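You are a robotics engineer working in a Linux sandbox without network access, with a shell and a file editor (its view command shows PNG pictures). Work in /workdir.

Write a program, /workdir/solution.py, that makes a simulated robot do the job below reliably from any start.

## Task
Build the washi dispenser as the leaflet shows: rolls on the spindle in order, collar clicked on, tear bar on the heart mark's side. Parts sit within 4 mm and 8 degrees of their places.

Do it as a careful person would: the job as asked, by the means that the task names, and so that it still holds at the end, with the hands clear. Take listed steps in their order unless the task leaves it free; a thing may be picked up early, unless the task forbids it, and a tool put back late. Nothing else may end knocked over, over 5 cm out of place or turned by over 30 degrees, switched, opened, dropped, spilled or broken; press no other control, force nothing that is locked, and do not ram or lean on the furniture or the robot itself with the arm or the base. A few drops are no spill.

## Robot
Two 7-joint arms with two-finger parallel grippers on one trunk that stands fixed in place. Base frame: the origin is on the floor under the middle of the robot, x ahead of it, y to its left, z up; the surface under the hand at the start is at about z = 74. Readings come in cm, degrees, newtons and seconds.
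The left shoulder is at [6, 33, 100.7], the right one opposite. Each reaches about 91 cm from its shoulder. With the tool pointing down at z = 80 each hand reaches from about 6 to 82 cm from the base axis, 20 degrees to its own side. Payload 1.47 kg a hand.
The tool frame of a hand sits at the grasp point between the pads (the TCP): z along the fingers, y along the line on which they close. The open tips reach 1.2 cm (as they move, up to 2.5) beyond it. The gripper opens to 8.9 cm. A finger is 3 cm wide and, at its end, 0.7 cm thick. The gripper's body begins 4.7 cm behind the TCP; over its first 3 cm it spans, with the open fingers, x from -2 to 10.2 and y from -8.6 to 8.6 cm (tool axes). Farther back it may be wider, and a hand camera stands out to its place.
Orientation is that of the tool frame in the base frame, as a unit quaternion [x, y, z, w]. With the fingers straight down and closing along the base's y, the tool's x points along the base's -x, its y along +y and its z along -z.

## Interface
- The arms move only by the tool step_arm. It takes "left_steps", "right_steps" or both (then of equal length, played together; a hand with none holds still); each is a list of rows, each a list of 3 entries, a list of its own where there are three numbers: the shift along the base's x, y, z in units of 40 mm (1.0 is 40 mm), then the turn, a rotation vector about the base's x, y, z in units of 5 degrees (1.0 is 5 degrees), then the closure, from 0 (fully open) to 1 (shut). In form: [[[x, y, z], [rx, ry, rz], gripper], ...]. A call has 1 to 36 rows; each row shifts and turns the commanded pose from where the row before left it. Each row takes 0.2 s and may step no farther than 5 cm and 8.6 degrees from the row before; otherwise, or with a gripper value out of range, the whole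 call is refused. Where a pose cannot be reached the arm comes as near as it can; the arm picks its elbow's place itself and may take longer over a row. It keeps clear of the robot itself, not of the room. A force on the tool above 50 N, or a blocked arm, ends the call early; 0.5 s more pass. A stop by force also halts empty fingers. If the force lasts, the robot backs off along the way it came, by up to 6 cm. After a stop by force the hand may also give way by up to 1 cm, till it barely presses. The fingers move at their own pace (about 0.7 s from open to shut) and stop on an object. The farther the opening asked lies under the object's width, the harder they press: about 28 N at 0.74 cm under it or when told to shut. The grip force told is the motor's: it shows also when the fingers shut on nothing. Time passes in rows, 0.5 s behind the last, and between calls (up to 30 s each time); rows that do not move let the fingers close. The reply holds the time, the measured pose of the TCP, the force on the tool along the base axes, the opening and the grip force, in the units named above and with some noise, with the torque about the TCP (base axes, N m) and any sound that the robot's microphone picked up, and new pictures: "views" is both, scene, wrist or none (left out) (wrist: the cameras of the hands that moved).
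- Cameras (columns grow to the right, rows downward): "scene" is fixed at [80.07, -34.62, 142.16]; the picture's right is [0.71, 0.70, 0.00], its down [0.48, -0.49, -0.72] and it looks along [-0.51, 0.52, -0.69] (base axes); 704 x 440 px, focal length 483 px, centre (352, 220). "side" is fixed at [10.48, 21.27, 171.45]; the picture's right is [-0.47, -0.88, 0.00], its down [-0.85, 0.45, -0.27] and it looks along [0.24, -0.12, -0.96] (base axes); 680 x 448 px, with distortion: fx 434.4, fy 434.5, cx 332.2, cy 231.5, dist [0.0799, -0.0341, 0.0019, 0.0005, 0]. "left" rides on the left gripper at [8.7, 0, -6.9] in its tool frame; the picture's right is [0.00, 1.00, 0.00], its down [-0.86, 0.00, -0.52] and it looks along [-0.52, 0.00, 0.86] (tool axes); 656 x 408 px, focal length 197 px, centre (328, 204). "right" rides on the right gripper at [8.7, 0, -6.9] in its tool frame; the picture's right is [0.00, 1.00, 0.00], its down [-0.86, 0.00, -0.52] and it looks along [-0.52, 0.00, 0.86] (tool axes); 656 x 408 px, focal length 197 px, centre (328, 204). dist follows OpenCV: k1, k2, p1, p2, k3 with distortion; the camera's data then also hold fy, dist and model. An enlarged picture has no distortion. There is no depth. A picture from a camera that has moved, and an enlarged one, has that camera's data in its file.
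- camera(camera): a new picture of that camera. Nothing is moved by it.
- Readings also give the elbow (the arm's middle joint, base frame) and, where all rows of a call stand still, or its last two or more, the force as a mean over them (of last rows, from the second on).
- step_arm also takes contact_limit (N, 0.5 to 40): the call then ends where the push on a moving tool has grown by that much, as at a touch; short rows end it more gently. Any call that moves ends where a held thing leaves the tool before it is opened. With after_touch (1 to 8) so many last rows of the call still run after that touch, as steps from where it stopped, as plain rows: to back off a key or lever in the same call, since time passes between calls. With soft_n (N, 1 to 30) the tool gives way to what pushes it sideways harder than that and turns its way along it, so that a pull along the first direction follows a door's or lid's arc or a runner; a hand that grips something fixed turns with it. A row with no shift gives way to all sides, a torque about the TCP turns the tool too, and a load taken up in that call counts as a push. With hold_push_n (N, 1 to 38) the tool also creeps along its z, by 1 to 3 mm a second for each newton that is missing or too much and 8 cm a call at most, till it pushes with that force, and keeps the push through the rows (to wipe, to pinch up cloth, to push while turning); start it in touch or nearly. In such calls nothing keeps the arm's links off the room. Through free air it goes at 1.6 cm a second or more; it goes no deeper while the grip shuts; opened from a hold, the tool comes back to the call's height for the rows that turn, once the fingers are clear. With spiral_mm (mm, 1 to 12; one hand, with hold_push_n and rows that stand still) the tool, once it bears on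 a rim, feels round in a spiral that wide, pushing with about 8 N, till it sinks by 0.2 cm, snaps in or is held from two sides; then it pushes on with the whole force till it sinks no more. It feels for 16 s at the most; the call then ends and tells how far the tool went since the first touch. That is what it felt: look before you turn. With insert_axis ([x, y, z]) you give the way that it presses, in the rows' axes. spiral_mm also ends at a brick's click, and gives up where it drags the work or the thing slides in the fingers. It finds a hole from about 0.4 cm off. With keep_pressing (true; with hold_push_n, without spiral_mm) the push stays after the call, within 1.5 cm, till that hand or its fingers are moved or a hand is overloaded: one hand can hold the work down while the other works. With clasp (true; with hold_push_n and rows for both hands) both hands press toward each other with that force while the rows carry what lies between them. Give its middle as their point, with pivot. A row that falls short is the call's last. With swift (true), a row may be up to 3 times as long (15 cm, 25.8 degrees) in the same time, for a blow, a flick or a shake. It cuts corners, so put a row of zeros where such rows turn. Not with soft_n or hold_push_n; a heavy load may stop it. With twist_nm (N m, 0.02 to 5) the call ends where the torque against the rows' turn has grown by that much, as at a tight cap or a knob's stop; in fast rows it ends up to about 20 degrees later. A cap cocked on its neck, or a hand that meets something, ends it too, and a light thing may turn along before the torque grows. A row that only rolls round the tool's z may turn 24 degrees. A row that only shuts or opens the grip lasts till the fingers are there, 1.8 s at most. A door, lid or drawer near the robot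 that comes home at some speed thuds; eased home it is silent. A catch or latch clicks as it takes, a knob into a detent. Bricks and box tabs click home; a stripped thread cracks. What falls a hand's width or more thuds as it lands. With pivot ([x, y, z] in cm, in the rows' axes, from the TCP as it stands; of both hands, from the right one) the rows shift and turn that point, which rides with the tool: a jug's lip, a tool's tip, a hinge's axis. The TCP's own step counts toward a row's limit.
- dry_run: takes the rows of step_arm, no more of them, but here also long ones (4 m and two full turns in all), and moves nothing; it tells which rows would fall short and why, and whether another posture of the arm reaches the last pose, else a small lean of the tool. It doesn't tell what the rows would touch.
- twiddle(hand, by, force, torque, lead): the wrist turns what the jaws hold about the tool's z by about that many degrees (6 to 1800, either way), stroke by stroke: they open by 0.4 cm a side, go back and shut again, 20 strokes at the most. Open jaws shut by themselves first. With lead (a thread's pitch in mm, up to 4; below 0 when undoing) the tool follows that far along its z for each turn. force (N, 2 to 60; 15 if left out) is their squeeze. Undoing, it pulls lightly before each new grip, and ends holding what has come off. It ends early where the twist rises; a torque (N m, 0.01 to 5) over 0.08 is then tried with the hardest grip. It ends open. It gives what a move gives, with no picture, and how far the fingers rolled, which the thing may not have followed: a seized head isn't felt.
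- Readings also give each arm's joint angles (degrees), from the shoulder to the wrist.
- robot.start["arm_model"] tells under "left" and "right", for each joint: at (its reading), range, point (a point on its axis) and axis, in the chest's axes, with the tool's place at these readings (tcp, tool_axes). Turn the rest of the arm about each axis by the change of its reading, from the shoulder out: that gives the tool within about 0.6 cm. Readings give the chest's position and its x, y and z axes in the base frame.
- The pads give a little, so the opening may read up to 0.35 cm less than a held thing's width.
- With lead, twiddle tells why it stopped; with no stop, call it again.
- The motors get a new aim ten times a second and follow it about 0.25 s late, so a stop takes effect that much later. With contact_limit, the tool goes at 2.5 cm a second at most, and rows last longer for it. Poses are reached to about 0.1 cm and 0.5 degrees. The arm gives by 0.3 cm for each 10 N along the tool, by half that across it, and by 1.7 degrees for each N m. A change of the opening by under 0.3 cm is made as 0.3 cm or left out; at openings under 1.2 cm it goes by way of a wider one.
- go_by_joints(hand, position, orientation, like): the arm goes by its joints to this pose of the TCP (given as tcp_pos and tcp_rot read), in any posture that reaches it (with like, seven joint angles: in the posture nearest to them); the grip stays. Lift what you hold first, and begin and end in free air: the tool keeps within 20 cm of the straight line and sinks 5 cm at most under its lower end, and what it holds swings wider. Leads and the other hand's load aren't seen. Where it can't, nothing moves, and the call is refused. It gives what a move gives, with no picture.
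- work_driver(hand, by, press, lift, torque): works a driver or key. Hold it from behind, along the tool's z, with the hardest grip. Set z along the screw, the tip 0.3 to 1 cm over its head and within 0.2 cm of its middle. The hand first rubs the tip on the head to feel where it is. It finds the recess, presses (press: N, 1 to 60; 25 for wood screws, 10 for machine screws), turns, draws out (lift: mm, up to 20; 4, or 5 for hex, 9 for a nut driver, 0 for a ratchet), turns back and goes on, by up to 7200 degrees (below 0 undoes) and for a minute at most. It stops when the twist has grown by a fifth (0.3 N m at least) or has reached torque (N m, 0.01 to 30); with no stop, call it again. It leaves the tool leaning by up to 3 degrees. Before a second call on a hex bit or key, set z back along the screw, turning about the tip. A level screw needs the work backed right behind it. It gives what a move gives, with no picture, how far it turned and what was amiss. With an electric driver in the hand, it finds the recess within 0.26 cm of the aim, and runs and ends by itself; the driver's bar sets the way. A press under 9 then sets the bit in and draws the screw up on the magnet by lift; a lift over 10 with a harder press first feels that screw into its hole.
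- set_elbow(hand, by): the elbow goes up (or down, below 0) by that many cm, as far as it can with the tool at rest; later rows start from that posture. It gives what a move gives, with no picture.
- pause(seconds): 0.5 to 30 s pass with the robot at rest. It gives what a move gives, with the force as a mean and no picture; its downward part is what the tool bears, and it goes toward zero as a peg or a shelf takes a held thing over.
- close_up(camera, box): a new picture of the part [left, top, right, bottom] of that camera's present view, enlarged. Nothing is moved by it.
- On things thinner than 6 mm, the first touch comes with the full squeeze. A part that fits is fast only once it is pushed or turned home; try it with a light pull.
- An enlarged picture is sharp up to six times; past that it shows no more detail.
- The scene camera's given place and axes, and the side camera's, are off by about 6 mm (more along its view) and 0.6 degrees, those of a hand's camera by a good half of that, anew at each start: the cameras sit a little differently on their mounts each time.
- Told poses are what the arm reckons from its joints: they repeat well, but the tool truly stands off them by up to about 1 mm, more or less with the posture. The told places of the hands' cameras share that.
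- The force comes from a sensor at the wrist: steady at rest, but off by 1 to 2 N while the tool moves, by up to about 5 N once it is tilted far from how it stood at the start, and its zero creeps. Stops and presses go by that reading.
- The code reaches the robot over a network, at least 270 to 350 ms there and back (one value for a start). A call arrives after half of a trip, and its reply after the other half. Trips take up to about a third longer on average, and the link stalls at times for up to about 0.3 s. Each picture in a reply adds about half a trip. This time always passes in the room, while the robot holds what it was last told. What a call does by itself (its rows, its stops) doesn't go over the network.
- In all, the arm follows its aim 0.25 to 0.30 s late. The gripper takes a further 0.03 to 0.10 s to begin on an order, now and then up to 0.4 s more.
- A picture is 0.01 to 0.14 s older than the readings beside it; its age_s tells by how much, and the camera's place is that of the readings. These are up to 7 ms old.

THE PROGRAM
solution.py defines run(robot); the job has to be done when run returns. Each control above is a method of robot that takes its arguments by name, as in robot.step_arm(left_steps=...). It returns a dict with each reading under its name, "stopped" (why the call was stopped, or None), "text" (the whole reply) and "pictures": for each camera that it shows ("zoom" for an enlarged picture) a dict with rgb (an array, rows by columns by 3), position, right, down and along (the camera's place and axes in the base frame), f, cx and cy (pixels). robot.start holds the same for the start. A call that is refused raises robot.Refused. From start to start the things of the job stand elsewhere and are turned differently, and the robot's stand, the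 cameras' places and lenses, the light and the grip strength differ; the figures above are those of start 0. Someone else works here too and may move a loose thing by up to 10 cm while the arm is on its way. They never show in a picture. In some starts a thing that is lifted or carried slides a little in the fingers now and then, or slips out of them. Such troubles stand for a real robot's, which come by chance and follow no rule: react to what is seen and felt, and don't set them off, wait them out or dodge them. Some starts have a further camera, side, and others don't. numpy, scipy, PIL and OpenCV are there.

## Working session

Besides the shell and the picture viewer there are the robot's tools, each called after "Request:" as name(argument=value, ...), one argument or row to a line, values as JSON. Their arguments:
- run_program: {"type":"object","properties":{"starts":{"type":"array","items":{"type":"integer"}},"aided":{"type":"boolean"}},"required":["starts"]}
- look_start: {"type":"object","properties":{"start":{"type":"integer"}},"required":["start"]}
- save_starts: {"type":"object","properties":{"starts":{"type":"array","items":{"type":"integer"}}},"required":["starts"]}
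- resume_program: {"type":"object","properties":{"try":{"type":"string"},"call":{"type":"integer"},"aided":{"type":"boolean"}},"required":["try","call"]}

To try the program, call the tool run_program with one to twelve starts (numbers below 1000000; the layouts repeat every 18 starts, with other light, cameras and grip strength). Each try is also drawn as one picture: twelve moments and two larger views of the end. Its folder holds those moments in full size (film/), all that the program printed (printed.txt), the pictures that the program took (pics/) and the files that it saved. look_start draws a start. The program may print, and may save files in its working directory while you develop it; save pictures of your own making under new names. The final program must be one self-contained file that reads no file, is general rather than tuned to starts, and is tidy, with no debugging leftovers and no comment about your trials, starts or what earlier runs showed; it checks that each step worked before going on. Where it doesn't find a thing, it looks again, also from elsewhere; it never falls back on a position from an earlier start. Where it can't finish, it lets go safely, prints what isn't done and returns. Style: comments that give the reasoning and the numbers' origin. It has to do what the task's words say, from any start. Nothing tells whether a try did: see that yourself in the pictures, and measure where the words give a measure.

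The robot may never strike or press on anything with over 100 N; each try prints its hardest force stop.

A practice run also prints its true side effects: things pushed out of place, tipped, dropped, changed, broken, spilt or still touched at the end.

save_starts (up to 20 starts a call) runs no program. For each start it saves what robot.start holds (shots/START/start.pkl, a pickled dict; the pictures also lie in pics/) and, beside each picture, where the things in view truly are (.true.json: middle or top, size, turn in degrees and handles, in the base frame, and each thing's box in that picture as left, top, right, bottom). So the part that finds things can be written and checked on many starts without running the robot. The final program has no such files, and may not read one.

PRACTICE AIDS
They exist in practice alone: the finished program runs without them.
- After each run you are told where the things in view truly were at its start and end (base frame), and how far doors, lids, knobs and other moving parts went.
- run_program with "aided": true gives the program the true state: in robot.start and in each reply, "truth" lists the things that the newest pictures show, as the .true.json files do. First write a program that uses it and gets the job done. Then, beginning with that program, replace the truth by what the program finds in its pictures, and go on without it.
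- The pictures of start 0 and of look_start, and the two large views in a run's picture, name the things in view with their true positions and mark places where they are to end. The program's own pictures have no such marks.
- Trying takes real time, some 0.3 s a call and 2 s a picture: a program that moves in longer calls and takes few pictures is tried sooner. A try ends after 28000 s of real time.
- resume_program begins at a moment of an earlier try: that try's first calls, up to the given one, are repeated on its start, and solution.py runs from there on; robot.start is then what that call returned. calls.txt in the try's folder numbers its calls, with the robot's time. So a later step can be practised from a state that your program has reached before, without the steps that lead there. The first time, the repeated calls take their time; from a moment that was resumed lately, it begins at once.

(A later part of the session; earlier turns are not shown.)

```bash
cd /workdir; cat src/40_arm.py src/45_kinds.py
```

```text
# ------------------------------------------------------------------ the arms

class Trouble(Exception):
    """A step went wrong in a way that another try, after a new look, may mend."""


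DOWN = np.diag([-1.0, 1.0, -1.0])      # fingers straight down, the camera on the robot's side
OPEN = 8.9                             # the gripper's full opening
CAMERA_AT = np.array([8.7, 0, -6.9])   # in the tool frame


def tip(width):
    """How far the fingertips reach beyond the TCP: they ride on 5.5 cm links (measured by touch)."""
    return np.sqrt(5.5 ** 2 - (width / 2 - 0.85) ** 2) - 2.98


@functools.lru_cache(None)
def fingers(width):
    """Pads with rounded corners, their backs and the linkage, as pictures of the hand show them."""
    shape, end, y = Shape(0.12), tip(width), width / 2
    pad = [(s * x, end - z) for s in (-1, 1) for x, z in ((1.2, 0), (1.5, 0.3), (1.5, 4))]
    linkage = [(y + 0.1, end - 4), (y + 1.4, end - 3.7), (5.3 + 0.42 * width, -3.8 - 0.33 * width),
               (4.9, -9), (min(y + 0.1, 3.3), -4.8)]
    for side in (-1, 1):
        shape.prism(pad, *sorted((side * y, side * (y + 0.7))), (0, 2, 1))
        shape.box((-0.9, 0.9), (side * y, side * (y + 1.35)), (end - 4.3, end - 0.8))
        shape.prism([(side * a, b) for a, b in linkage], -1.4, 1.4, (1, 2, 0))
    return shape


PALM = (Shape(0.3).prism([(-2.2, -4.7), (2.2, -4.7), (3.8, -15), (-3.8, -15)], -5, 5, (0, 2, 1))
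        .box((-5.5, -3), (-2, 2), (-12, -7.7)).box((-4.5, 4.5), (-5.3, 5.3), (-22, -15)))
CAMERA = (Shape(0.3).prism([(7.3, -7.5), (9.4, -6.1), (10.9, -8.5), (8.6, -9.9)], -1.5, 1.5, (0, 2, 1))
          .prism([(3.4, -11.4), (8, -8.3), (8.6, -9.4), (3.4, -12.8)], -0.6, 0.6, (0, 2, 1)))
LINK_R = 6.5    # no link of the arm is thicker


def hand_at(T, width):
    return [(fingers(round(float(np.clip(width, 0, OPEN)), 1)), T), (PALM, T), (CAMERA, T)]


class Kinematics:
    """The arm's joints after robot.start["arm_model"]; angles in radians in here."""

    def __init__(self, model, chest):
        self.zero = np.radians(model["at"])
        self.low, self.high = np.radians(model["range"]).T
        self.points = carry(chest, model["point"])
        self.axes = unit(np.array(model["axis"]) @ chest[:3, :3].T)
        self.tool = chest @ pose(model["tcp"], Rotation.from_matrix(np.transpose(model["tool_axes"])).as_matrix())

    def forward(self, q):
        """The tool's pose, and each joint's point and axis."""
        R, t, points, axes = np.eye(3), np.zeros(3), [], []
        for point, axis, own in zip(self.points, self.axes,
                                    Rotation.from_rotvec(self.axes * (q - self.zero)[:, None]).as_matrix()):
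            points.append(R @ point + t)
            axes.append(R @ axis)
            R = R @ own
            t = points[-1] - R @ point
        return pose(t, R) @ self.tool, np.array(points), np.array(axes)

    def links(self, q):
        """Points along the upper arm, the forearm and the wrist."""
        points = self.forward(q)[1][[1, 3, 5, 6]]
        return np.vstack([np.linspace(a, b, n) for a, b, n in zip(points, points[1:], (5, 8, 3))])

    def solve(self, T, q, tidy):
        """Joints near q for the pose T, and how nimble the arm is there; tidy keeps the elbow upright."""
        for _ in range(40):
            now, points, axes = self.forward(q)
            # A radian counts as 20 cm, about the hand's length.
            error = np.r_[T[:3, 3] - now[:3, 3], 20 * np.radians(rotvec(T[:3, :3] @ now[:3, :3].T))]
            J = np.vstack([np.cross(axes, now[:3, 3] - points).T, 20 * axes.T])
            back = J.T @ np.linalg.inv(J @ J.T + 0.3 * np.eye(6))
            spare = np.linalg.svd(J)[2][-1]
            step = back @ error - tidy * spare * (spare @ (q * [0, 0, 0.9, 0, 0.1, 0, 0]))
            q = q + step * min(1, 0.5 / max(np.abs(step).max(), 1e-9))
            if np.abs(step).max() < 0.003:
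                break
        if tidy:
            q = (q + np.pi) % (2 * np.pi) - np.pi
        margin = np.minimum(q - self.low, self.high - q).min()
        if np.linalg.norm(error) > 0.15 or margin < np.radians(9 if tidy else 4):
            return None, 0
        return q, np.linalg.svd(J)[1][-1]

    def posture(self, T, also=()):
        """Joints for T from which straight moves to the other poses are easy, and that posture's cost."""
        wrist = T[:3, 3] - 20 * T[:3, 2] - self.points[0]
        if np.linalg.norm(wrist) > 74:      # beyond the stretched arm
            return None, np.inf
        for twist in (0, 80, -80):
            seed = np.radians([heading(wrist) * self.axes[0, 2], 0, 0, 110, twist, 60, 0])
            q, nimble = self.solve(T, seed, 1)
            for other in also:
                if q is not None:
                    there, nimble_there = self.solve(other, q, 0)
                    nimble = min(nimble, nimble_there if there is not None and np.abs(there - q).max() < 0.8 else 0)
            if q is not None and nimble > 3 and abs(q[2]) < 1 and abs(q[4]) < 2.3:
                return q, 8 / nimble + 0.3 * abs(q[4]) + 0.2 * max(0, abs(q[6]) - 2)
        return None, np.inf


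class Arm:
    """One arm: its readings, what it holds, and the moves that the job is made of."""

    def __init__(self, robot, side):
        self.robot, self.side = robot, side
        start = robot.start
        self.kin = Kinematics(start["arm_model"][side], pose(start["chest position"], np.transpose(start["chest axes"])))
        self.mount = np.eye(4)                  # the camera's true pose in its told one
        self.load = self.hold = None            # the held part, and its pose in the tool frame
        self.closure = 0.0
        self.read(start)
        self.aim = self.tool
        picture = start["pictures"][side]
        self.lens = picture["f"], np.array([picture["cx"], picture["cy"]]), np.array(picture["rgb"].shape[1::-1])
        self.camera = inv(self.tool) @ View(picture, self.mount).told
        # At rest the hand hangs high and well to its own side, out of the other one's way.
        self.rest = self.kin.posture(pose(self.kin.points[0] * (1, 1.25, 1) + (22, 0, 8), turn(180 * Z) @ DOWN))[0]

    def read(self, reply):
        self.reply = reply
        self.tool = pose(reply[self.side + "_tcp_pos"], Rotation.from_quat(reply[self.side + "_tcp_rot"]).as_matrix())
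        self.joints = np.radians(reply[self.side + "_joint angles"])
        self.width = reply[self.side + "_gripper_width"]
        if self.load:
            self.load.pose = self.tool @ self.hold
            if not self.grips(self.load_width):
                part, self.load, self.aim = self.load, None, self.tool
                part.lose()
                raise Trouble(f"the {part.name} has left the fingers")

    def grips(self, width):
        """Whether something this wide is keeping the fingers from the opening that was asked."""
        asked = OPEN * (1 - self.closure)
        return self.width > asked + 0.3 * (width - asked)

    def heard(self, sound):
        return sound in str(self.reply.get("heard"))

    def take(self, part, hold):
        self.load, self.hold, self.load_width = part, hold, self.width
        part.pose = self.tool @ hold

    def shapes(self, T=None, width=None):
        """The hand with its load, as it stands or as it would at T."""
        T = self.tool if T is None else T
        return hand_at(T, width or self.width) + ([(self.load.shape, T @ self.hold)] if self.load else [])

    def rows(self, rows, **options):
        self.read(self.robot.step_arm(**{self.side + "_steps": rows}, **options))
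        if self.reply["stopped"]:
            self.aim = self.tool
        return not self.reply["stopped"]

    def still(self, count):
        return [[[0, 0, 0], [0, 0, 0], self.closure]] * count

    def line(self, T, pace=1.5, **options):
        """Go straight to T at pace cm a row; tells whether the move ran to its end."""
        shift, twist = T[:3, 3] - self.aim[:3, 3], rotvec(T[:3, :3] @ self.aim[:3, :3].T)
        count = int(max(np.linalg.norm(shift) / pace, np.linalg.norm(twist) / 4)) + 1
        rows = [[(shift / count / 4).tolist(), (twist / count / 5).tolist(), self.closure]] * count
        self.aim = T
        return all(self.rows(rows[k:k + 36], **options) for k in range(0, count, 36))

    def move(self, T, pace=1.5, **options):
        """A straight move that has to arrive."""
        arrived = self.line(T, pace, **options)
        distance, off = apart(self.tool, T)
        if not arrived or distance > 0.5 or off > 3:
            self.aim = self.tool
            raise Trouble(f"the {self.side} hand was stopped {distance:.1f} cm short")

    def swing_to(self, q, splits=2):
        """Go by the joints; a move that the robot refuses is tried in halves."""
        T = self.kin.forward(q)[0]
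        try:
            reply = self.robot.go_by_joints(hand=self.side, position=T[:3, 3].tolist(), like=np.degrees(q).tolist(),
                                            orientation=Rotation.from_matrix(T[:3, :3]).as_quat().tolist())
        except self.robot.Refused as refusal:
            if not splits:
                raise Trouble(f"the {self.side} arm can't go there: {refusal}")
            self.swing_to((self.joints + q) / 2, splits - 1)
            return self.swing_to(q, splits - 1)
        self.read(reply)
        self.aim = self.tool
        if apart(self.tool, T)[0] > 1:
            raise Trouble(f"the {self.side} arm was stopped on its way")

    def ask(self, width):
        """Set the opening for the next rows."""
        self.closure = float(np.clip(1 - width / OPEN, 0, 1))

    def open_to(self, width):
        self.ask(width)
        self.rows(self.still(2))

    def vantage(self, target, azimuth, elevation, distance, aim):
        """The tool's pose that shows the target aim degrees above the picture's middle, clear of the fingers."""
        eye = target + distance * turn(azimuth * Z) @ turn(-elevation * Y) @ X
        tilt = 90 - elevation + aim - angle(self.camera[:3, 2], Z)
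        R = turn((azimuth + 180) * Z) @ turn(-tilt * Y) @ DOWN
        return pose(eye - R @ self.camera[:3, 3], R)

    def frame_round(self, points):
        """The box of the camera's picture that holds the points; it is sharp up to six times enlarged."""
        f, centre, size = self.lens
        q = carry(inv(self.tool @ self.camera @ self.mount), points)
        pixels = (f * q[:, :2] / np.maximum(q[:, 2:], 1) + centre).clip(0, size)
        share = np.clip((np.ptp(pixels, axis=0) / size).max(), 1 / 6, 1)
        corner = ((pixels.min(0) + pixels.max(0) - share * size) / 2).clip(0, size * (1 - share))
        return [int(round(v)) for v in np.r_[corner, corner + share * size]]


# ------------------------------------------------------------------ how parts lie and are held

class Grasp:
    """A way to hold a part: the tool's pose in the part's frame, with a cost that ranks it.

    The pads close along y on a point of the part. The fingers point along -z, leaning by pitch about y.
    They go so far that their lowest corner is reach beyond that point, measured along beyond.
    The opening asked lies squeeze under the width; a centimetre gives the full grip.
    """

    def __init__(self, cost, width, point, pitch, reach, beyond=-Z, turned=False, squeeze=1.0):
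        self.cost, self.width, self.squeeze = cost, width, squeeze
        R = turn(pitch * Y) @ turn(180 * turned * Z) @ DOWN
        corners = np.array([(side * x, 0, tip(width) - z) for side in (-1, 1) for x, z in ((1.2, 0), (1.5, 0.3))])
        # The point lies on the pads' middle line, shifted toward the corner that goes farthest.
        middle = np.array([np.clip(3 * beyond @ R[:, 0], -0.6, 0.6), 0, 0])
        back = (((corners - middle) @ R.T @ beyond).max() - reach) / (beyond @ R[:, 2])
        self.tool = pose(point - R @ (middle + back * Z), R)


class Kind:
    """What the search and the planner need to know of a kind of part."""

    def __init__(self, shape, stances, grasps, round_=False, turns=(np.eye(3),), sure=0.55):
        self.shape, self.stances, self.round, self.sure = shape, stances, round_, sure
        self.turns = [pose(R=R) for R in turns]         # the turns that leave it as it is, but for spins
        self.spins = [pose(R=turn(a * Z)) for a in range(0, 360, 15 if round_ else 360)]
        self.grasps = [grasp for grasp in grasps
                       if gap(hand_at(grasp.tool, grasp.width + 0.4), [(shape, np.eye(4))]) > 0.1]

    def fit(self, shape, T, shift, tilt):
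        """A fit from the guess T; a round part's spin can't be seen and stays as it is."""
        return Fit(shape, T, [shift] * 3 + [tilt, tilt, 0.01 if self.round else tilt], T[:3, :3])

    def nearest(self, now, place):
        """Of the poses that amount to place, the one that takes the least turning from now."""
        options = [place @ S for S in self.turns]
        if self.round:
            options = [pose(T[:3, 3], swing(now[:3, 2], T[:3, 2]) @ now[:3, :3]) for T in options]
        return min(options, key=lambda T: apart(now, T)[1])


def stances(height, lean, headings=(0,), floors=(BOARD_Z,)):
    return [pose((floor + height) * Z, turn(a * Z) @ turn(lean)) for floor in floors for a in headings]


FLOORS, UPRIGHT = (TABLE_Z, BOARD_Z), 0 * Z


def disc(shape, radius, height, squeeze):
    """A roll or the collar: flat, tipped over the board's edge or on its rim. The tips stay 0.3 cm short of
    its lower face, which keeps them off the board and off the roll below."""
    lying = (stances(height / 2, UPRIGHT, floors=FLOORS) + stances(0.5, 26 * Y, range(0, 360, 45))
             + stances(radius - 0.4, 90 * Y, range(0, 180, 15)))
    grasps = [Grasp(abs(pitch) / 6, 2 * radius, 0 * Z, pitch, height / 2 - 0.3, squeeze=squeeze)
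              for pitch in (0, 20, -20, 45, -45)]
    return Kind(shape, lying, grasps, True, (np.eye(3), turn(180 * X)), 0.62)


def rod_grasps(cost, radius, stations, pitches, reach):
    """Grasps across a round thing, from beside it or nearly end on, with the camera on either side."""
    return [Grasp(cost + abs(station - stations[0]) / 5 + ((pitch - 45) / 25) ** 2, 2 * radius, station * Z, pitch,
                  *((reach, -X) if pitch > 30 else (0.8, -Z)), turned)
            for station in stations for pitch in pitches for turned in (False, True)]


# The full grip flattens a roll by 0.4 cm, and it has only 0.1 cm of play on the barrel. Asked for 0.35 cm
# under its width, the fingers press with about 6 N and flatten it by about that play.
ROLLS, COLLARS = disc(ROLL, ROLL_R, ROLL_H, 0.35), disc(COLLAR, COLLAR_R, COLLAR_H, 1.0)

# A lying spindle rests on its flange and its barrel's end, 3 degrees off level.
SPINDLES = Kind(SPINDLE, stances(1.4, 93 * Y, range(0, 360, 5)) + stances(PIN_END, UPRIGHT, floors=FLOORS),
                rod_grasps(0, BARREL_R, (0.5, 2.3, -1.5), (0, 20, 35, 45, 55, 70), 1.0)
                + rod_grasps(1.5, PIN_R, (5.6,), (0, 20, 35, 45, 55), 0.6), True, sure=0.42)

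# On the loaded spindle the rolls have play along the barrel, so only their common outline is relied on.
LOADED = SPINDLE.joined(Shape().rod(ROLL_R, FLANGE_TOP + 0.1, BARREL_END - 0.1), np.eye(4))
LOADED = LOADED.joined(COLLAR, pose((BARREL_END + COLLAR_H / 2) * Z))
LOADEDS = Kind(LOADED, stances(ROLL_R - 0.4, 90 * Y, range(0, 360, 5)),
               rod_grasps(0, ROLL_R, (0, -1.2, 1.2), (35, 45, 55, 65, 85), 1.4), True, sure=0.42)

CHEEKS = Kind(CHEEK, stances(-0.2, 90 * X, range(0, 360, 8)) + stances(-0.2, -90 * X, range(0, 360, 8)),
              [Grasp(abs(pitch) / 20, CHEEK_T, 3 * Z, pitch, 0.8, turned=turned)
               for pitch in (0, 20, -20) for turned in (False, True)], sure=0.45)

BARS = Kind(BAR, stances(-0.35, 90 * X, range(0, 180, 4)),
            [Grasp(abs(pitch) / 20, BAR_T, 0 * Z, pitch, 0.5) for pitch in (0, 20, -20)],
            turns=(np.eye(3), turn(180 * X), turn(180 * Y), turn(180 * Z)), sure=0.45)
```

```bash
cd /workdir; cat src/50_place.py src/60_survey.py
```

```text
# ------------------------------------------------------------------ the workplace

class Thing:
    """Something on the table. Its pose is None while it is not known, and once it is built into another."""

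    def __init__(self, name, shape, T=None):
        self.name, self.shape, self.pose = name, shape, T


class Part(Thing):
    def __init__(self, name, kind):
        super().__init__(name, kind.shape)
        self.kind = kind
        self.last = None        # where it was last known to be
        self.places = []        # where it stands if it is in a holder, or on its way into a joint

    def lose(self):
        if self.pose is not None:
            self.last, self.pose = self.pose, None


# The robot's own platform and the pole on it, as the scene camera shows them.
PLINTH = Shape(2).box((-15, 17), (-55, 55), (60, 75)).box((-8, 9), (-5, 5), (75, 150))

# The room that loose parts can take up before they are found: the spindle is 13 cm long and may stand.
UNSEEN = Shape(20).box((15, 85), (-60, 60), (TABLE_Z, TABLE_Z + 14.5))


class Workplace:
    """The two arms among the things on the table: where they can go and what they can see."""

    def __init__(self, robot):
        self.robot = robot
        self.arms = [Arm(robot, "left"), Arm(robot, "right")]
        self.things = [Thing("table", TABLE, np.eye(4)), Thing("plinth", PLINTH, np.eye(4))]

    def other(self, arm):
        return self.arms[arm is self.arms[0]]

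    def scenery(self, *without):
        """All that is known to stand about, as (shape, pose), but for what the hands hold."""
        without += tuple(arm.load for arm in self.arms)
        return [(thing.shape, thing.pose) for thing in self.things if thing.pose is not None and thing not in without]

    def room(self, arm, q, scenery, other_q, width=None):
        """How far the arm at the joints q, with its load, is from the scenery and from the other arm."""
        other = self.other(arm)
        shapes, links = arm.shapes(arm.kin.forward(q)[0], width), arm.kin.links(q)
        scenery, others = scenery + other.shapes(other.kin.forward(other_q)[0]), other.kin.links(other_q)
        return min(gap(shapes, scenery), np.linalg.norm(links[:, None] - others, axis=2).min() - 2 * LINK_R,
                   *(shape.distance(carry(inv(T), others)).min() - LINK_R for shape, T in shapes),
                   *(shape.distance(carry(inv(T), links)).min() - LINK_R for shape, T in scenery))

    def route(self, arm, goal, scenery):
        """Joint waypoints to the goal: straight there if that is clear, else over raised points."""
        def room(q):
            return self.room(arm, q, scenery, self.other(arm).joints)

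        def raised(q, height):
            T = arm.kin.forward(q)[0]
            return arm.kin.solve(shifted(T, max(height - T[2, 3], 0) * Z), q, 0)[0]

        def clear(a, b):
            # A way keeps 2 cm from everything, for the models' errors, unless its own ends are tighter.
            least = min(room(a), room(b))
            least = min(2.0, least - 0.1 * abs(least) - 0.01)
            return all(room(a + share * (b - a)) > least for share in span(0, 1, 0.04 / max(np.abs(b - a).max(), 0.04)))

        if room(goal) < 0.2:
            return None
        ways = [[goal]]
        for height in (90, 96, 103, 112):
            up, over = raised(arm.joints, height), raised(goal, height)
            ways += [[up, goal], [over, goal], [up, over, goal]]
        ways.append([up, arm.rest, over, goal])
        for way in ways:
            if (all(q is not None and room(q) > 0.2 for q in way)
                    and all(clear(a, b) for a, b in zip([arm.joints] + way, way))):
                return way
        return None

    def rise(self, arm):
        """Straight up, till the hand is above anything that may lie about unseen."""
        lowest = min(carry(T, shape.wire)[:, 2].min() for shape, T in arm.shapes())
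        if gap(arm.shapes(), [(UNSEEN, np.eye(4))]) < 0.5:
            arm.line(shifted(arm.tool, (UNSEEN.wire[:, 2].max() + 2 - lowest) * Z))
            arm.aim = arm.tool

    def travel(self, arm, goal, unseen=False, insist=True):
        """Take the arm to these joints; the other arm is sent to rest if it is in the way."""
        if unseen:
            self.rise(arm)
        scenery = self.scenery() + [(UNSEEN, np.eye(4))] * unseen
        way = self.route(arm, goal, scenery)
        if way is None and insist:
            self.travel(self.other(arm), self.other(arm).rest, unseen, False)
            way = self.route(arm, goal, scenery)
        if way is None:
            raise Trouble(f"there is no clear way for the {arm.side} arm")
        for q in way:
            if np.abs(q - arm.joints).max() > 0.01:
                arm.swing_to(q)

    def screens(self, arm):
        """What of the two hands can stand in the way of this hand's camera."""
        return hand_at(arm.tool, arm.width)[:2] + hand_at(self.other(arm).tool, self.other(arm).width)

    def look(self, arm, points, margin=0.0):
        """A close-up of the points, and of that much round them, by that hand's camera."""
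        points = (np.asarray(points)[:, None] + margin * np.vstack([np.eye(3), -np.eye(3)])).reshape(-1, 3)
        reply = self.robot.close_up(camera=arm.side, box=arm.frame_round(points))
        return View(reply["pictures"]["zoom"], arm.mount, self.screens(arm))

    def look_from_above(self, arms, target, azimuths, elevation, distance):
        """Bring the arm that gets there most easily to a view of the target from one of these azimuths."""
        scenery = self.scenery() + [(UNSEEN, np.eye(4))]

        def candidate(arm, azimuth, aim):
            yield abs(aim - 15) / 50
            q, cost = arm.kin.posture(arm.vantage(target, azimuth, elevation, distance, aim))
            yield cost
            yield 0.2 * np.abs(q - arm.joints).max() if self.room(arm, q, scenery, self.other(arm).rest) > 2 else np.inf
            return arm, q

        free = [arm for arm in arms if not arm.load]
        best = cheapest(candidate(*case) for case in itertools.product(free, azimuths, (15, 28, 2)))
        if best is None:
            return None
        arm, other = best[0], self.other(best[0])
        if np.linalg.norm(other.tool[:2, 3] - target[:2]) < 28:
            self.travel(other, other.rest, unseen=True)
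        self.travel(*best, unseen=True)
        return arm


def block(centre, half):
    """The corners of an upright box."""
    return centre + np.array(list(itertools.product((-1, 1), repeat=3))) * half


def level(T, z):
    return pose((T[0, 3], T[1, 3], z), turn(heading(T[:3, 0]) * Z))


# ------------------------------------------------------------------ finding the kit

BASES = Kind(BASE, stances(BASE_H, UPRIGHT, range(0, 180, 4)), [], turns=(np.eye(3), turn(180 * Z)), sure=0.6)

# Where the camera goes to look for parts, on the board: its middle, then round it for what was hidden or strayed.
LOOKOUTS = [(2, -2), (8, 18), (8, -20), (-14, -14), (-14, 16), (22, 0), (0, -36), (0, 36)]


class Survey(Workplace):
    """The workplace with the kit in it."""

    def __init__(self, robot):
        super().__init__(robot)
        self.board, self.stand, self.leaflet = Thing("board", BOARD), Thing("stand", STAND), Thing("leaflet", LEAFLET)
        self.fixtures = [Thing("fixture", shape) for shape in HOLDERS + NEIGHBOURS]
        self.base, self.spindle = Part("base", BASES), Part("spindle", SPINDLES)
        self.rolls = [Part(f"{colour} roll", ROLLS) for colour in ROLL_COLOURS]
        self.collar, self.bar = Part("collar", COLLARS), Part("tear bar", BARS)
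        self.cheeks = [Part(f"{which} cheek", CHEEKS) for which in ("first", "second")]
        # The parts that are on their own, those first that are surest to be told from all else.
        self.parts = [self.base, *self.cheeks, self.bar, *self.rolls, self.collar, self.spindle]
        self.things += [self.board, self.stand, self.leaflet, *self.fixtures, *self.parts]

    def find_board(self):
        """Roughly, from the pictures given at the start, or else from new ones."""
        def views():
            for arm in self.arms[::-1]:
                yield View(self.robot.start["pictures"][arm.side], arm.mount, self.screens(arm))
            for y in (0, -20, 20):
                arm = self.look_from_above(self.arms, np.array([42, y, BOARD_Z]), range(0, 360, 45), 80, 45)
                if arm:
                    yield View(self.robot.camera(camera=arm.side)["pictures"][arm.side], arm.mount, self.screens(arm))

        for view in views():
            board, base = (best_fit([Fit(shape, T, [1, 1, 0.5, 0.5, 0.5, 4])
                                     for _, T in propose(view, shape, lying, (22, 72, -30, 30), 4, step)], [view])
                           for shape, lying, step in ((BOARD, stances(0, UPRIGHT, range(0, 360, 4)), 1.2),
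                                                      (BASE, BASES.stances, 0.7)))
            if board.score > 0.55 and base.score > BASES.sure:
                self.set_board(board.pose)
                self.base.pose = level(base.pose, BOARD_Z + BASE_H)
                # The leaflet stands some way behind the board and about square to it.
                leaflet = best_fit([Fit(LEAFLET, board.pose @ pose((x, 0, -1), turn(a * Z)), [2, 4, 0.1, 0.1, 0.1, 4])
                                    for x in (19, 23) for a in (-9, 0, 9)], [view])
                self.leaflet.pose = (level(leaflet.pose, TABLE_Z) if leaflet.score > 0.5
                                     else self.board.pose @ pose((19, 0, -1)))
                return
        raise Trouble("the kit's board and base are not to be seen")

    def set_board(self, T):
        for thing in [self.board] + self.fixtures:
            thing.pose = level(T, BOARD_Z)
        self.stand.pose = self.board.pose @ STAND_ON_BOARD
        for part, holder in zip(self.cheeks + [self.bar], RACK_SLOTS + [BAR_REST]):
            part.places = [self.board.pose @ holder]

    def calibrate(self, arm):
        """Find how the camera sits on the hand: only the true mount puts the base in one place from all sides."""
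        views, matches = [], []
        for azimuth, elevation in ((0, 75), (75, 60), (150, 70), (-150, 60), (-75, 70)):
            if self.look_from_above([arm], self.base.pose[:3, 3], (azimuth, azimuth - 20, azimuth + 20), elevation, 28):
                view = self.look(arm, carry(self.base.pose, BASE.wire), 1.3)
                fit = Fit(BASE, self.base.pose, [0.8, 0.8, 0.6, 0.7, 0.7, 1.5]).settle([view])
                if fit.score > BASES.sure:
                    views.append(view)
                    matches += fit.matches
        if len(views) < 3:
            raise Trouble(f"the {arm.side} camera saw too little of the base")
        # The doubts: the base lies level on the board; told poses are good to 0.4 mm and mounts to 5 mm.
        fit = Fit(BASE, self.base.pose, [1, 1, 0.1, 0.1, 0.1, 3])
        fit.matches = matches
        arm.mount = arm.mount @ adjust([fit], views, [0.04] * 3 + [0.05] * 3, 0.5)
        self.base.pose = level(fit.pose, BOARD_Z + BASE_H)

    def measure_board(self):
        """Again, now with calibrated cameras."""
        arm = self.look_from_above(self.arms, carry(self.board.pose, (*LOOKOUTS[0], 0)), range(0, 360, 45), 85, 42)
        if arm:
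            view = self.look(arm, carry(self.board.pose, block((4, 0, 0), (24, 30, 0))))
            board = Fit(BOARD, self.board.pose, [0.6, 0.6, 0.3, 0.3, 0.3, 1]).settle([view], self.scenery(self.board, self.stand, *self.fixtures))
            if board.score > 0.5:
                self.set_board(board.pose)
            leaflet = Fit(LEAFLET, self.leaflet.pose, [0.8, 0.8, 0.1, 0.1, 0.1, 1.5]).settle([view])
            if leaflet.score > 0.5:
                self.leaflet.pose = level(leaflet.pose, TABLE_Z)

    def find_heart(self):
        """Turn the base's frame so that the heart, a red mark amid one long side, is on its -x side."""
        for elevation in (50, 50, 65, 65):
            side = carry(self.base.pose, [(-5.2, y, z) for y in span(-2, 2, 0.1) for z in span(-1.7, -0.3, 0.1)])
            azimuths = heading(-self.base.pose[:3, 0]) + np.array([0, -25, 25, -45, 45])
            arm = self.look_from_above(self.arms, side.mean(0), azimuths, elevation, 28)
            if arm:
                view = self.look(arm, side, 3)
                colours = view.colours(side[view.shows(side, self.screens_of(self.base))]) + 1
                redness = np.log(colours[:, 0] / colours[:, 1])
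                if len(colours) and (redness > np.median(redness) + 0.3).sum() > 15:
                    return
            self.base.pose = self.base.pose @ BASES.turns[1]
        raise Trouble("the heart mark is not to be seen")

    def screens_of(self, *parts):
        """The things that can hide these parts. What they rest on, and room that is only kept free, can't."""
        return self.scenery(*parts, self.board, *self.things[:2], *self.fixtures[len(HOLDERS):])

    def examine(self, arm, part, guess, shift=0.4, tilt=8):
        """Take a close look where the part may be; returns its fit and the view."""
        view = self.look(arm, carry(guess, part.shape.wire), 1.5)
        guesses = [guess]
        if part.kind in (ROLLS, COLLARS):
            # A disc's face looks much the same when it is tipped as far the other way from the line of sight.
            sight = unit(view.eye - guess[:3, 3])
            face = 0.7 * np.sign(guess[:3, 2] @ sight) * guess[:3, 2]
            flip = swing(face, 2 * (face @ sight) * sight - face)
            guesses.append(pose(guess[:3, 3] + face - flip @ face, flip @ guess[:3, :3]))
        else:
            tilt /= 2
        return best_fit([part.kind.fit(part.shape, T, shift, tilt) for T in guesses], [view], self.screens_of(part)), view

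    def grounded(self, part, T, eye):
        """One picture tells depth poorly, so slide the part along the line of sight till it rests on something."""
        ray = unit(T[:3, 3] - eye)
        holders = {CHEEKS: RACK_SLOTS, BARS: [BAR_REST]}.get(part.kind, [])
        for holder in holders + [STAND_ON_BOARD @ ON_STAND] * (part is self.spindle):
            holder = self.board.pose @ holder
            distance, off = apart(T, part.kind.nearest(T, holder))
            if distance < 2 and off < 20:
                return shifted(T, ray * (holder[2, 3] - T[2, 3]) / ray[2])
        floors = [(TABLE, np.eye(4)), (BOARD, self.board.pose)]
        if part is not self.base and self.base.pose is not None:
            if (np.abs(carry(inv(self.base.pose), T[:3, 3])[:2]) < BASE.wire.max(0)[:2]).all():
                floors.append((BASE, self.base.pose))
        for step in span(-1, 1, 0.02):
            points = carry(shifted(T, step * ray), part.shape.wire)
            if min(shape.distance(carry(inv(F), points)).min() for shape, F in floors) < 0:
                return shifted(T, step * ray)
        return T

    def identify(self, arm, part, guess):
        """If a part of this kind is at the guess, note where. Where shapes are alike, colour decides."""
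        if part is self.base:
            guess = BASES.nearest(part.last, guess)
        fit, view = self.examine(arm, part, guess)
        if fit.score < part.kind.sure:
            return False
        T = fit.pose
        if part.kind is ROLLS:
            part = self.rolls[roll_colour(view, T)]
        if part.kind is LOADEDS and end_brightness(view, T, -3.2) < end_brightness(view, T, 3):
            T = T @ pose(R=turn(180 * X))       # the pink roll is next to the flange, the black one to the collar
        twins = [twin.pose for twin in self.parts if twin.kind is part.kind and twin.pose is not None]
        if part not in self.missing() or any(apart(T, twin)[0] < 1 for twin in twins):
            return False
        part.pose = level(T, BOARD_Z + BASE_H) if part is self.base else self.grounded(part, T, view.eye)
        return True

    def missing(self):
        return [part for part in self.parts if part.pose is None]

    def search(self, wanted):
        """Look for the parts whose places aren't known, from more lookouts till the wanted ones are found."""
        for lookout in LOOKOUTS:
            centre = carry(self.board.pose, (*lookout, 0))
            arm = self.look_from_above(self.arms, centre, range(0, 360, 45), 85, 42)
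            if not arm:
                continue
            for part in self.missing():
                for guess in [part.last] + part.places:
                    if part.pose is None and guess is not None:
                        self.identify(arm, part, guess)
            tiles = []
            for kind in dict.fromkeys(part.kind for part in self.missing()):
                if not tiles:
                    spots = [centre + (x, y, 0) for x in (-12, 12) for y in (-16, 16)]
                    tiles = [(self.look(arm, block(spot, (14, 18, 0))), spot) for spot in spots]
                known = self.scenery(self.board, *self.things[:2])
                found = [item for view, (x, y, _) in tiles for item in
                         propose(view, kind.shape, kind.stances, (x - 12, x + 12, y - 16, y + 16), 6, known=known)]
                misses = 0
                for score, guess in distinct(found, 2):
                    sought = [part for part in self.missing() if part.kind is kind]
                    if not sought or misses > 2 or score < 0.15:
                        break
                    misses += not self.identify(arm, sought[0], guess)
            if not set(wanted) & set(self.missing()):
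                return
        raise Trouble("not found: " + ", ".join(part.name for part in self.missing()))

    def survey(self):
        self.find_board()
        for arm in self.arms:
            self.calibrate(arm)
        self.measure_board()
        self.search([])


def end_brightness(view, T, station):
    """How bright the roll at this station of the loaded spindle is, on the side that faces the camera."""
    toward = unit(carry(inv(T), view.eye) * (1, 1, 0))
    points = [turn(a * Z) @ toward * ROLL_R + (station + z) * Z for a in range(-40, 41, 5) for z in (-0.3, 0, 0.3)]
    return np.median(view.colours(carry(T, points)))


def roll_colour(view, T):
    """Which roll this is: the colour of its face beside that of its white core, so the light cancels out."""
    face = np.sign(T[:3, 2] @ (view.eye - T[:3, 3])) * ROLL_H / 2
    t = np.linspace(0, 2 * np.pi, 60)
    core, tape = (carry(T, np.c_[r * np.cos(t), r * np.sin(t), face + 0 * t]) for r in (1.625, 1.9))
    seen = view.shows(core) & view.shows(tape)
    colour = np.median(view.colours(tape[seen]) / (view.colours(core[seen]) + 1), axis=0) if seen.any() else np.ones(3)
    return int(np.linalg.norm(np.log(np.array(list(ROLL_COLOURS.values())) / (colour + 0.01)), axis=1).argmin())
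```

```bash
cd /workdir; cat src/70_job.py
```

```text
# ------------------------------------------------------------------ planning

class Joint:
    """Where a part goes: its place in a host, into which it is lowered from straight above.

    It first meets the host at mouth above its place and is measured at hover above it. It may be let go
    up to slide above its place, and is pressed home with push newtons.
    """

    def __init__(self, part, host, place, mouth, hover, slide=0.0, push=8.0):
        self.part, self.host, self.place = part, host, place
        self.mouth, self.hover, self.slide, self.push = mouth, hover, slide, push

    @property
    def pose(self):
        return self.host.pose @ self.place

    def error(self):
        """How far the part is beside its place, above it, and turned from it."""
        goal = self.part.kind.nearest(self.part.pose, self.pose)
        off = self.part.pose[:3, 3] - goal[:3, 3]
        return np.hypot(off[0], off[1]), off[2], apart(self.part.pose, goal)[1]

    def made(self):
        """The task allows 4 mm and 8 degrees. A roll that hangs on the barrel is pushed down by what follows."""
        beside, above, turned = self.error()
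        return beside < 0.33 and turned < 6 and -0.4 < above < (self.mouth - 1.2 if self.part.kind is ROLLS else 0.33)


def crowding(shapes, scenery):
    """A cost for coming near things: none from 1.5 cm on, and out of the question under 1 mm."""
    gaps = np.array([gap(shapes, [thing], 1.5) for thing in scenery])
    return np.inf if gaps.min() < 0.1 else (0.4 / gaps - 0.4 / 1.5).sum()


def backed(T, by):
    return T @ pose(-by * Z)


def loosened(width):
    """The opening that lets a part go. Under 1.2 cm the gripper would first open wider of itself."""
    return max(width + 0.8, 1.3)


class Planner(Survey):
    """Chooses hands, grasps and viewpoints."""

    def __init__(self, robot):
        super().__init__(robot)
        self.tried = []         # hands and tool poses used in the present step, so that another try differs

    def staleness(self, arm, T):
        return sum(arm is who and apart(T, there)[0] < 3 and apart(T, there)[1] < 25 for who, there in self.tried)

    def plan_place(self, arm, joint, hold, width, joints=None):
        """The best way to bring a part that is held like this to its place: (cost, joints, tool pose, height)."""
        part, scenery = joint.part, self.scenery(joint.part)

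        def candidate(spin):
            seat = joint.pose @ spin @ inv(hold)
            yield np.inf if seat[2, 2] > -0.3 else 0
            # The first rolls are let go above their places: the spindle's pin would meet the palm.
            for height in span(0, joint.slide, 0.3):
                T = shifted(seat, height * Z)
                if gap(hand_at(T, width)[1:], scenery) > 0.45:
                    break
            costs = height / 4 + self.staleness(arm, T)
            costs += crowding(hand_at(T, loosened(width)) + hand_at(backed(T, 3), loosened(width)), scenery)
            yield costs
            q, cost = arm.kin.posture(shifted(seat, joint.hover * Z), (T, backed(T, 5)))
            yield cost
            yield 0 if joints is None else 0.2 * np.abs(q - joints).max()
            yield 0 if self.room(arm, q, scenery, self.other(arm).rest, width) > 0.5 else np.inf
            return costs + cost, q, T, height

        return cheapest(candidate(spin) for spin in part.kind.spins) or (np.inf, None, None, None)

    def plan_pick(self, joint):
        """The best way to take a part up such that it can be built in: (arm, joints, grasp, turn, opening)."""
        part, scenery = joint.part, self.scenery(joint.part)

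        @functools.lru_cache(None)
        def placing(arm, grasp):
            return self.plan_place(arm, joint, inv(grasp.tool), grasp.width)

        @functools.lru_cache(None)
        def tightness(grasp, k):
            T = part.pose @ turns[k] @ grasp.tool
            return min((crowding(hand_at(T, grasp.width) + hand_at(T, opening) + hand_at(backed(T, 2.5), opening), scenery)
                        + 1.2 / (opening - grasp.width), opening)
                       for opening in (grasp.width + 1.8, loosened(grasp.width)))

        def candidate(arm, grasp, k):
            T = part.pose @ turns[k] @ grasp.tool
            yield grasp.cost + (1 + T[2, 2] if T[2, 2] < -0.3 else np.inf)
            yield self.staleness(arm, T)
            cost, opening = tightness(grasp, k)
            yield cost
            q, cost = arm.kin.posture(backed(T, 6), (T, shifted(T, 6 * Z)))
            yield cost
            yield 0 if self.room(arm, q, self.scenery(), self.other(arm).rest, OPEN) > 0.6 else np.inf
            cost, there = placing(arm, grasp)[:2]
            yield cost
            yield 0.1 * np.abs(there - q).max()
            return arm, q, grasp, turns[k], opening

        turns = [flip @ spin for flip in part.kind.turns for spin in part.kind.spins]
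        best = cheapest(candidate(*case) for case in itertools.product(self.arms, part.kind.grasps, range(len(turns))))
        if best is None:
            raise Trouble(f"there is no way to take the {part.name}")
        return best

    def post_observer(self, arm, joint, tools):
        """Bring the other hand's camera to where it sees the joint across this hand's line of sight."""
        observer, part = self.other(arm), joint.part
        held = tools[0] @ arm.hold
        target = (carry(held, part.shape.middle) + joint.pose[:3, 3]) / 2
        own = heading(carry(tools[0], CAMERA_AT) - target)
        scenery, holder = self.scenery(), [shape for T in tools for shape in arm.shapes(T)]
        screens = self.screens_of() + arm.shapes(tools[0])

        def candidate(azimuth, elevation, distance, aim):
            yield 2 * (1 - abs(np.sin(np.radians(azimuth - own)))) + elevation / 40 + distance / 20 + abs(aim) / 50
            T = observer.vantage(target, azimuth, elevation, distance, aim)
            eye, hand = carry(T, CAMERA_AT), hand_at(T, OPEN)
            for shape, at in ((part.shape, held), (joint.host.shape, joint.host.pose)):
                points = carry(at, shape.outline(carry(inv(at), eye))[::4, :3])
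                seen = in_sight(points, eye, [screen for screen in screens if screen[0] is not shape] + hand[:1])
                yield 3 * (1 - seen.mean())
            yield 0 if gap(hand, scenery + holder) > 2.5 else np.inf
            q, cost = observer.kin.posture(T)
            yield cost
            yield 0.2 * np.abs(q - observer.joints).max() if self.room(observer, q, scenery, arm.joints) > 2 else np.inf
            yield 0 if self.route(observer, q, scenery) else np.inf
            return q

        q = cheapest(candidate(*case) for case in itertools.product(range(0, 360, 20), (25, 40, 55), (25, 33), (0, 14)))
        if q is None:
            return []
        self.travel(observer, q, insist=False)
        return [observer]


# ------------------------------------------------------------------ the job

SEEN = 0.35     # the score from which a shape counts as seen where it was expected


class Job(Planner):
    def __init__(self, robot):
        super().__init__(robot)
        self.taken_at = None    # the joints and the tool's pose of the last pick
        self.built = []         # the joints made

    # -------------------------------------------------- measuring a joint

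    def picture(self, arm, joint):
        near = carry(joint.host.pose, joint.host.shape.wire)
        near = near[np.linalg.norm(near - joint.pose[:3, 3], axis=1) < 11]
        return self.look(arm, np.vstack([near, carry(joint.part.pose, joint.part.shape.wire)]), 0.8)

    def part_fit(self, part, wide=1.0):
        for arm in self.arms:
            if arm.load is part:
                # Between the pads a part can slide and pivot, but only in their plane.
                shape = ROLL.squeezed(max(1 - arm.width / (2 * ROLL_R), 0)) if part.kind is ROLLS else part.shape
                return Fit(shape, part.pose, [0.4 * wide, 0.1, 0.4 * wide, 1, 4 * wide, 1], arm.tool[:3, :3],
                           carry(arm.tool, (tip(arm.width) - 0.8) * Z))
        return part.kind.fit(part.shape, part.pose, 0.25 * wide, 2 * wide)

    def sight(self, joint, views, wide=1.0):
        """Measure the part and its host against each other, from the same pictures; returns both fits."""
        part, host = joint.part, joint.host
        # The spindle can wobble in the stand; the other hosts lie level.
        turns = [1.5, 1.5, 0.01] if host is self.spindle else [0.3, 0.3, wide]

        def fits():
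            return [self.part_fit(part, wide), Fit(host.shape, host.pose, [0.25 * wide, 0.25 * wide, 0.15] + turns)]

        screens = [self.screens_of(part), self.screens_of(part, host) + [(part.shape, part.pose)]]
        both = fits()
        for view in views:
            for fit, alone, hiding in zip(both, fits(), screens):
                if alone.settle([view], hiding).score > SEEN:
                    fit.matches += alone.matches
        for slack in (2.5, 1.6, 1.3):
            # The two arms' told poses disagree by a millimetre or two.
            adjust(both, views[1:], [0.15] * 3 + [0.25] * 3)
            screens[1][-1] = part.shape, both[0].pose
            for fit, hiding in zip(both, screens):
                fit.match(views, hiding, slack)
        return both

    def confirm(self, joint, views):
        """Whether the pictures show the part in its place."""
        part, host = self.sight(joint, views)
        if min(part.score, host.score) < SEEN:
            return False
        joint.part.pose, joint.host.pose = part.pose, host.pose
        return joint.made()

    def look_round(self, joint, azimuth):
        """Pictures of a joint from two sides."""
        views = []
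        for side in (azimuth, azimuth + 90):
            arm = self.look_from_above(self.arms, joint.pose[:3, 3], side + np.array([0, 20, -20, 180]), 50, 29)
            if arm:
                views.append(self.picture(arm, joint))
        return views

    # -------------------------------------------------- handling

    def pick(self, joint):
        """Take the part up. It is looked at again from just above, in case it has been moved."""
        part = joint.part
        for _ in range(3):
            arm, q, grasp, turned, opening = self.plan_pick(joint)
            before = part.pose = part.pose @ turned
            if arm.width < OPEN - 0.5:
                arm.open_to(OPEN)
            self.travel(arm, q)
            fit, view = self.examine(arm, part, before)
            self.tried.append((arm, before @ grasp.tool))
            if fit.score < part.kind.sure or (part.kind is ROLLS and self.rolls[roll_colour(view, fit.pose)] is not part):
                raise Trouble(f"the {part.name} is no longer where it was")
            part.pose = self.grounded(part, fit.pose, view.eye)
            T = part.pose @ grasp.tool
            if apart(before, part.pose)[0] < 1.5 and crowding(hand_at(T, opening), self.scenery(part)) < np.inf:
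                break
        else:
            raise Trouble(f"the fingers have no room at the {part.name}")
        self.taken_at = q, T
        arm.ask(opening)
        arm.move(backed(T, 4), 0.5, contact_limit=6)
        arm.move(T, 0.5, contact_limit=6)
        arm.open_to(grasp.width - grasp.squeeze)
        if not arm.grips(grasp.width) or arm.width > grasp.width + 0.25:
            raise Trouble(f"the fingers closed to {arm.width:.1f} cm on the {part.name}")
        # Closing has drawn the part to the middle between the pads.
        hold = inv(arm.tool) @ part.pose
        arm.take(part, shifted(hold, (inv(grasp.tool) - hold)[1, 3] * Y))
        arm.move(shifted(arm.tool, 2.5 * Z), 0.4, contact_limit=15)
        arm.move(shifted(arm.aim, 4 * Z))
        return arm

    def bring(self, arm, joint):
        """Carry the held part over its place and measure both there.

        Returns the tool's pose for letting go, the part's height then, and the hands whose cameras look on.
        """
        part, misses = joint.part, 0
        for _ in range(5):
            cost, q, T, height = self.plan_place(arm, joint, arm.hold, arm.width, arm.joints)
            if q is None:
                self.put_back(arm)
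                raise Trouble(f"the {part.name} can't be built in as it was held")
            self.travel(arm, q)
            eyes = [arm] + self.post_observer(arm, joint, (arm.tool, T, backed(T, 5)))
            held, host = self.sight(joint, [self.picture(eye, joint) for eye in eyes], 1 + misses)
            if held.score > SEEN:
                arm.take(part, inv(arm.tool) @ held.pose)
            if min(held.score, host.score) < SEEN:
                self.tried.append((arm, T))
                misses += 1
                if misses < 3:
                    continue
                if host.score < SEEN and joint.host in self.parts:
                    joint.host.lose()
                elif held.score < SEEN:
                    self.put_back(arm)
                break
            joint.host.pose = host.pose
            goal = shifted(part.kind.nearest(part.pose, joint.pose) @ inv(arm.hold), height * Z)
            distance, turning = apart(goal, T)
            if distance < 0.6 and turning < 4:
                return goal, height, eyes
        raise Trouble(f"the {part.name} and its place can't be made out")

    def lower(self, arm, joint, goal, height):
        """Down into the joint, feeling for contact; tells whether the part went in."""
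        part, bias = joint.part, np.zeros(3)
        mouth = shifted(goal, (joint.mouth - height) * Z)
        for above in (0.9, 0.3):
            # The arm settles up to 1 mm off its aim, but much the same all the way down: aim off by that.
            T = shifted(mouth, above * Z)
            if not arm.line(shifted(T, bias), 0.5, contact_limit=4):
                return False
            bias += (T - arm.tool)[:3, 3] * (1, 1, 0)
        if part.kind is ROLLS:
            # So light a grip may slip before it feels the barrel's rim, so look whether the roll has passed it.
            arm.line(shifted(mouth, bias - 0.9 * Z), 0.12, contact_limit=4)
            fit = self.part_fit(part).settle([self.look(arm, carry(part.pose, ROLL.wire), 1)], self.screens_of())
            if fit.score < SEEN or fit.pose[2, 3] > joint.pose[2, 3] + joint.mouth - 0.55:
                return False
            arm.line(shifted(goal, bias - 0.1 * Z), 0.3, contact_limit=5)
            return True
        # The arm gives by up to 0.06 cm a newton, so the aim lies that much below the seat.
        arm.line(shifted(goal, bias - 0.08 * joint.push * Z), 0.2, contact_limit=joint.push)
        return arm.tool[2, 3] - goal[2, 3] < 0.25

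    def let_go(self, arm):
        arm.load = None
        arm.open_to(loosened(arm.width))
        arm.move(backed(arm.tool, 5), 0.5, contact_limit=10)
        arm.open_to(OPEN)

    def put_back(self, arm):
        """Set the held part down where it was taken from."""
        part, (q, T) = arm.load, self.taken_at
        self.travel(arm, q)
        arm.line(shifted(T, 3.5 * Z), 0.5, contact_limit=4)
        arm.line(T, 0.2, contact_limit=4)
        self.let_go(arm)
        part.lose()

    # -------------------------------------------------- the steps

    def insert(self, joint):
        part = joint.part
        arm = next((arm for arm in self.arms if arm.load is part), None) or self.pick(joint)
        for _ in range(3):
            goal, height, eyes = self.bring(arm, joint)
            seat = part.kind.nearest(part.pose, joint.pose)
            part.places = [shifted(seat, above * Z) for above in span(0, joint.mouth + 0.4, 1.3)]
            if self.lower(arm, joint, goal, height):
                break
            self.tried.append((arm, goal))
            arm.move(shifted(goal, (joint.hover - height) * Z), 0.6)
        else:
            raise Trouble(f"the {part.name} doesn't go in")
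        self.let_go(arm)
        part.pose = seat
        if not self.confirm(joint, [self.picture(eye, joint) for eye in eyes]):
            raise Trouble(f"the {part.name} isn't seen in its place")

    def build_in(self, joint):
        part, host = joint.part, joint.host
        if part.pose is None or host.pose is None:
            self.search([part, host])
        # After a mishap the part may be in its place all the same.
        beside, above, _ = joint.error()
        near = beside < 1 and above < joint.mouth and not any(arm.load for arm in self.arms)
        if not (near and self.confirm(joint, self.look_round(joint, 45 * len(self.tried)))):
            self.insert(joint)
        if host is not self.stand:
            # From here on the two are one thing.
            host.shape = host.shape.joined(part.shape, joint.place)
            self.built.append(joint)
            self.parts.remove(part)
            part.pose = None

    def click_collar(self):
        """Press on the collar with both fingertips, astride the pin: in the pads it would slip before it snaps."""
        width = 1.7
        top = Joint(self.collar, self.spindle, pose((BARREL_END + COLLAR_H + 0.6) * Z), 0, 3.5)
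        hold = inv(pose(tip(width) * Z, DOWN))
        plans = {arm: self.plan_place(arm, top, hold, width, arm.joints) for arm in self.arms}
        arm = min(plans, key=lambda arm: plans[arm][0] + apart(arm.tool, top.pose)[0] / 10)
        _, q, T, _ = plans[arm]
        if q is None:
            raise Trouble("the collar can't be reached")
        self.tried.append((arm, T))
        self.travel(arm, q)
        arm.open_to(width)
        arm.move(T, 0.5, contact_limit=5)
        arm.line(shifted(T, -1.2 * Z), 0.15, contact_limit=4)
        snapped = False
        for push in (25, 30, 36):       # push fits take up to 30 N
            arm.rows(arm.still(8), hold_push_n=push)
            snapped = arm.heard("snap")
            if snapped:
                break
        arm.line(shifted(arm.aim, 6.5 * Z), 0.5)
        arm.aim = arm.tool
        if not snapped or arm.heard("pop"):
            raise Trouble("the collar hasn't clicked on")
        arm.open_to(OPEN)
        self.spindle.kind, self.spindle.shape, self.spindle.places = LOADEDS, LOADED, []

    def check_dispenser(self):
        """With the hands away: is each part that was set into the base still in its place?"""
        joints = [joint for joint in self.built if joint.host is self.base]
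        whole, self.base.shape = self.base.shape, BASE
        try:
            for joint in joints:
                joint.part.pose = joint.pose
            views = self.look_round(joints[2], 135 + 30 * len(self.tried))
            self.tried.append((None, np.eye(4)))
            astray = [joint.part.name for joint in joints if not self.confirm(joint, views)]
        finally:
            self.base.shape = whole
        if astray:
            raise Trouble("not seen in place: " + ", ".join(astray))

    def steps(self):
        """The leaflet's steps in their order, each with its name."""
        def step(name, *joint, **options):
            return name, functools.partial(self.build_in, Joint(*joint, **options))

        spindle, base = self.spindle, self.base
        steps = [("find the kit", self.survey), step("stand the spindle up", spindle, self.stand, ON_STAND, 1.35, 3.3)]
        for k, roll in enumerate(self.rolls):
            seat = FLANGE_TOP + (k + 0.5) * ROLL_H
            steps.append(step(f"thread the {roll.name}", roll, spindle, pose(seat * Z), BARREL_END + ROLL_H / 2 - seat,
                              PIN_END + 2.6 - seat, slide=max(1.5 - seat, 0)))
        return steps + [
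            step("set the collar on", self.collar, spindle, pose((BARREL_END + COLLAR_H / 2) * Z), PIN_END - BARREL_END, 5),
            ("click the collar home", self.click_collar),
            ("find the heart mark", self.find_heart),
            step("set the first cheek in", self.cheeks[0], base, pose(-SLOT_Y * Y), TAB, 3.3, push=12),
            step("set the second cheek in", self.cheeks[1], base, pose(SLOT_Y * Y), TAB, 3.3, push=12),
            # As on the leaflet's plan: with the heart in front, the flange is on the left.
            step("lay the spindle in the notches", spindle, base, pose((NOTCH_X, 0, NOTCH_Z + PIN_R), turn(90 * X)), 3.2, 4.8),
            step("set the tear bar in", self.bar, base, pose((SLIT_X, 0, SLIT_Z + BAR_H / 2), turn(90 * Z)),
                 SLIT_TOP - SLIT_Z, 3.1, push=10),
            ("check the dispenser", self.check_dispenser)]

    # -------------------------------------------------- when a step goes wrong

    def withdraw(self):
        """Take the hands away from whatever they are near, the way they came."""
        for arm in self.arms:
            if gap(arm.shapes(), self.scenery()) < 2:
                part = arm.load
                if part and not arm.line(shifted(arm.tool, 5 * Z), 0.5, contact_limit=15):
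                    arm.load = None
                    part.lose()
                if not arm.load:
                    arm.open_to(loosened(arm.width))
                    arm.line(backed(arm.tool, 5), 0.5, contact_limit=10)
            self.rise(arm)

    def recover(self):
        """Anything loose may have been moved, so all of it is looked for anew."""
        self.withdraw()
        if self.board.pose is not None:
            stood = self.spindle.pose is not None and apart(self.spindle.pose, self.stand.pose @ ON_STAND)[0] < 1
            kept = [self.base] + [self.spindle] * int(stood and self.spindle.shape is not SPINDLE) + [arm.load for arm in self.arms]
            for part in self.parts:
                if part not in kept:
                    part.lose()
            if self.missing():
                self.search([])

    def insist(self, action):
        """Try a step till it works, six times at most."""
        self.tried = []
        for attempt in range(6):
            try:
                if attempt:
                    self.recover()
                action()
                return True
            except Trouble as trouble:
                print(trouble)
        return False

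    def clear_hands(self):
        self.withdraw()
        for arm in self.arms:
            if arm.load:
                self.put_back(arm)
            self.travel(arm, arm.rest, unseen=True)


def run(robot):
    job = Job(robot)
    steps = job.steps()
    while steps and job.insist(steps[0][1]):
        del steps[0]
    for _ in range(3):
        try:
            job.clear_hands()
            break
        except Trouble as trouble:
            print(trouble)
    print("Not done: " + "; ".join(name for name, _ in steps) if steps else "The dispenser is built.")
```

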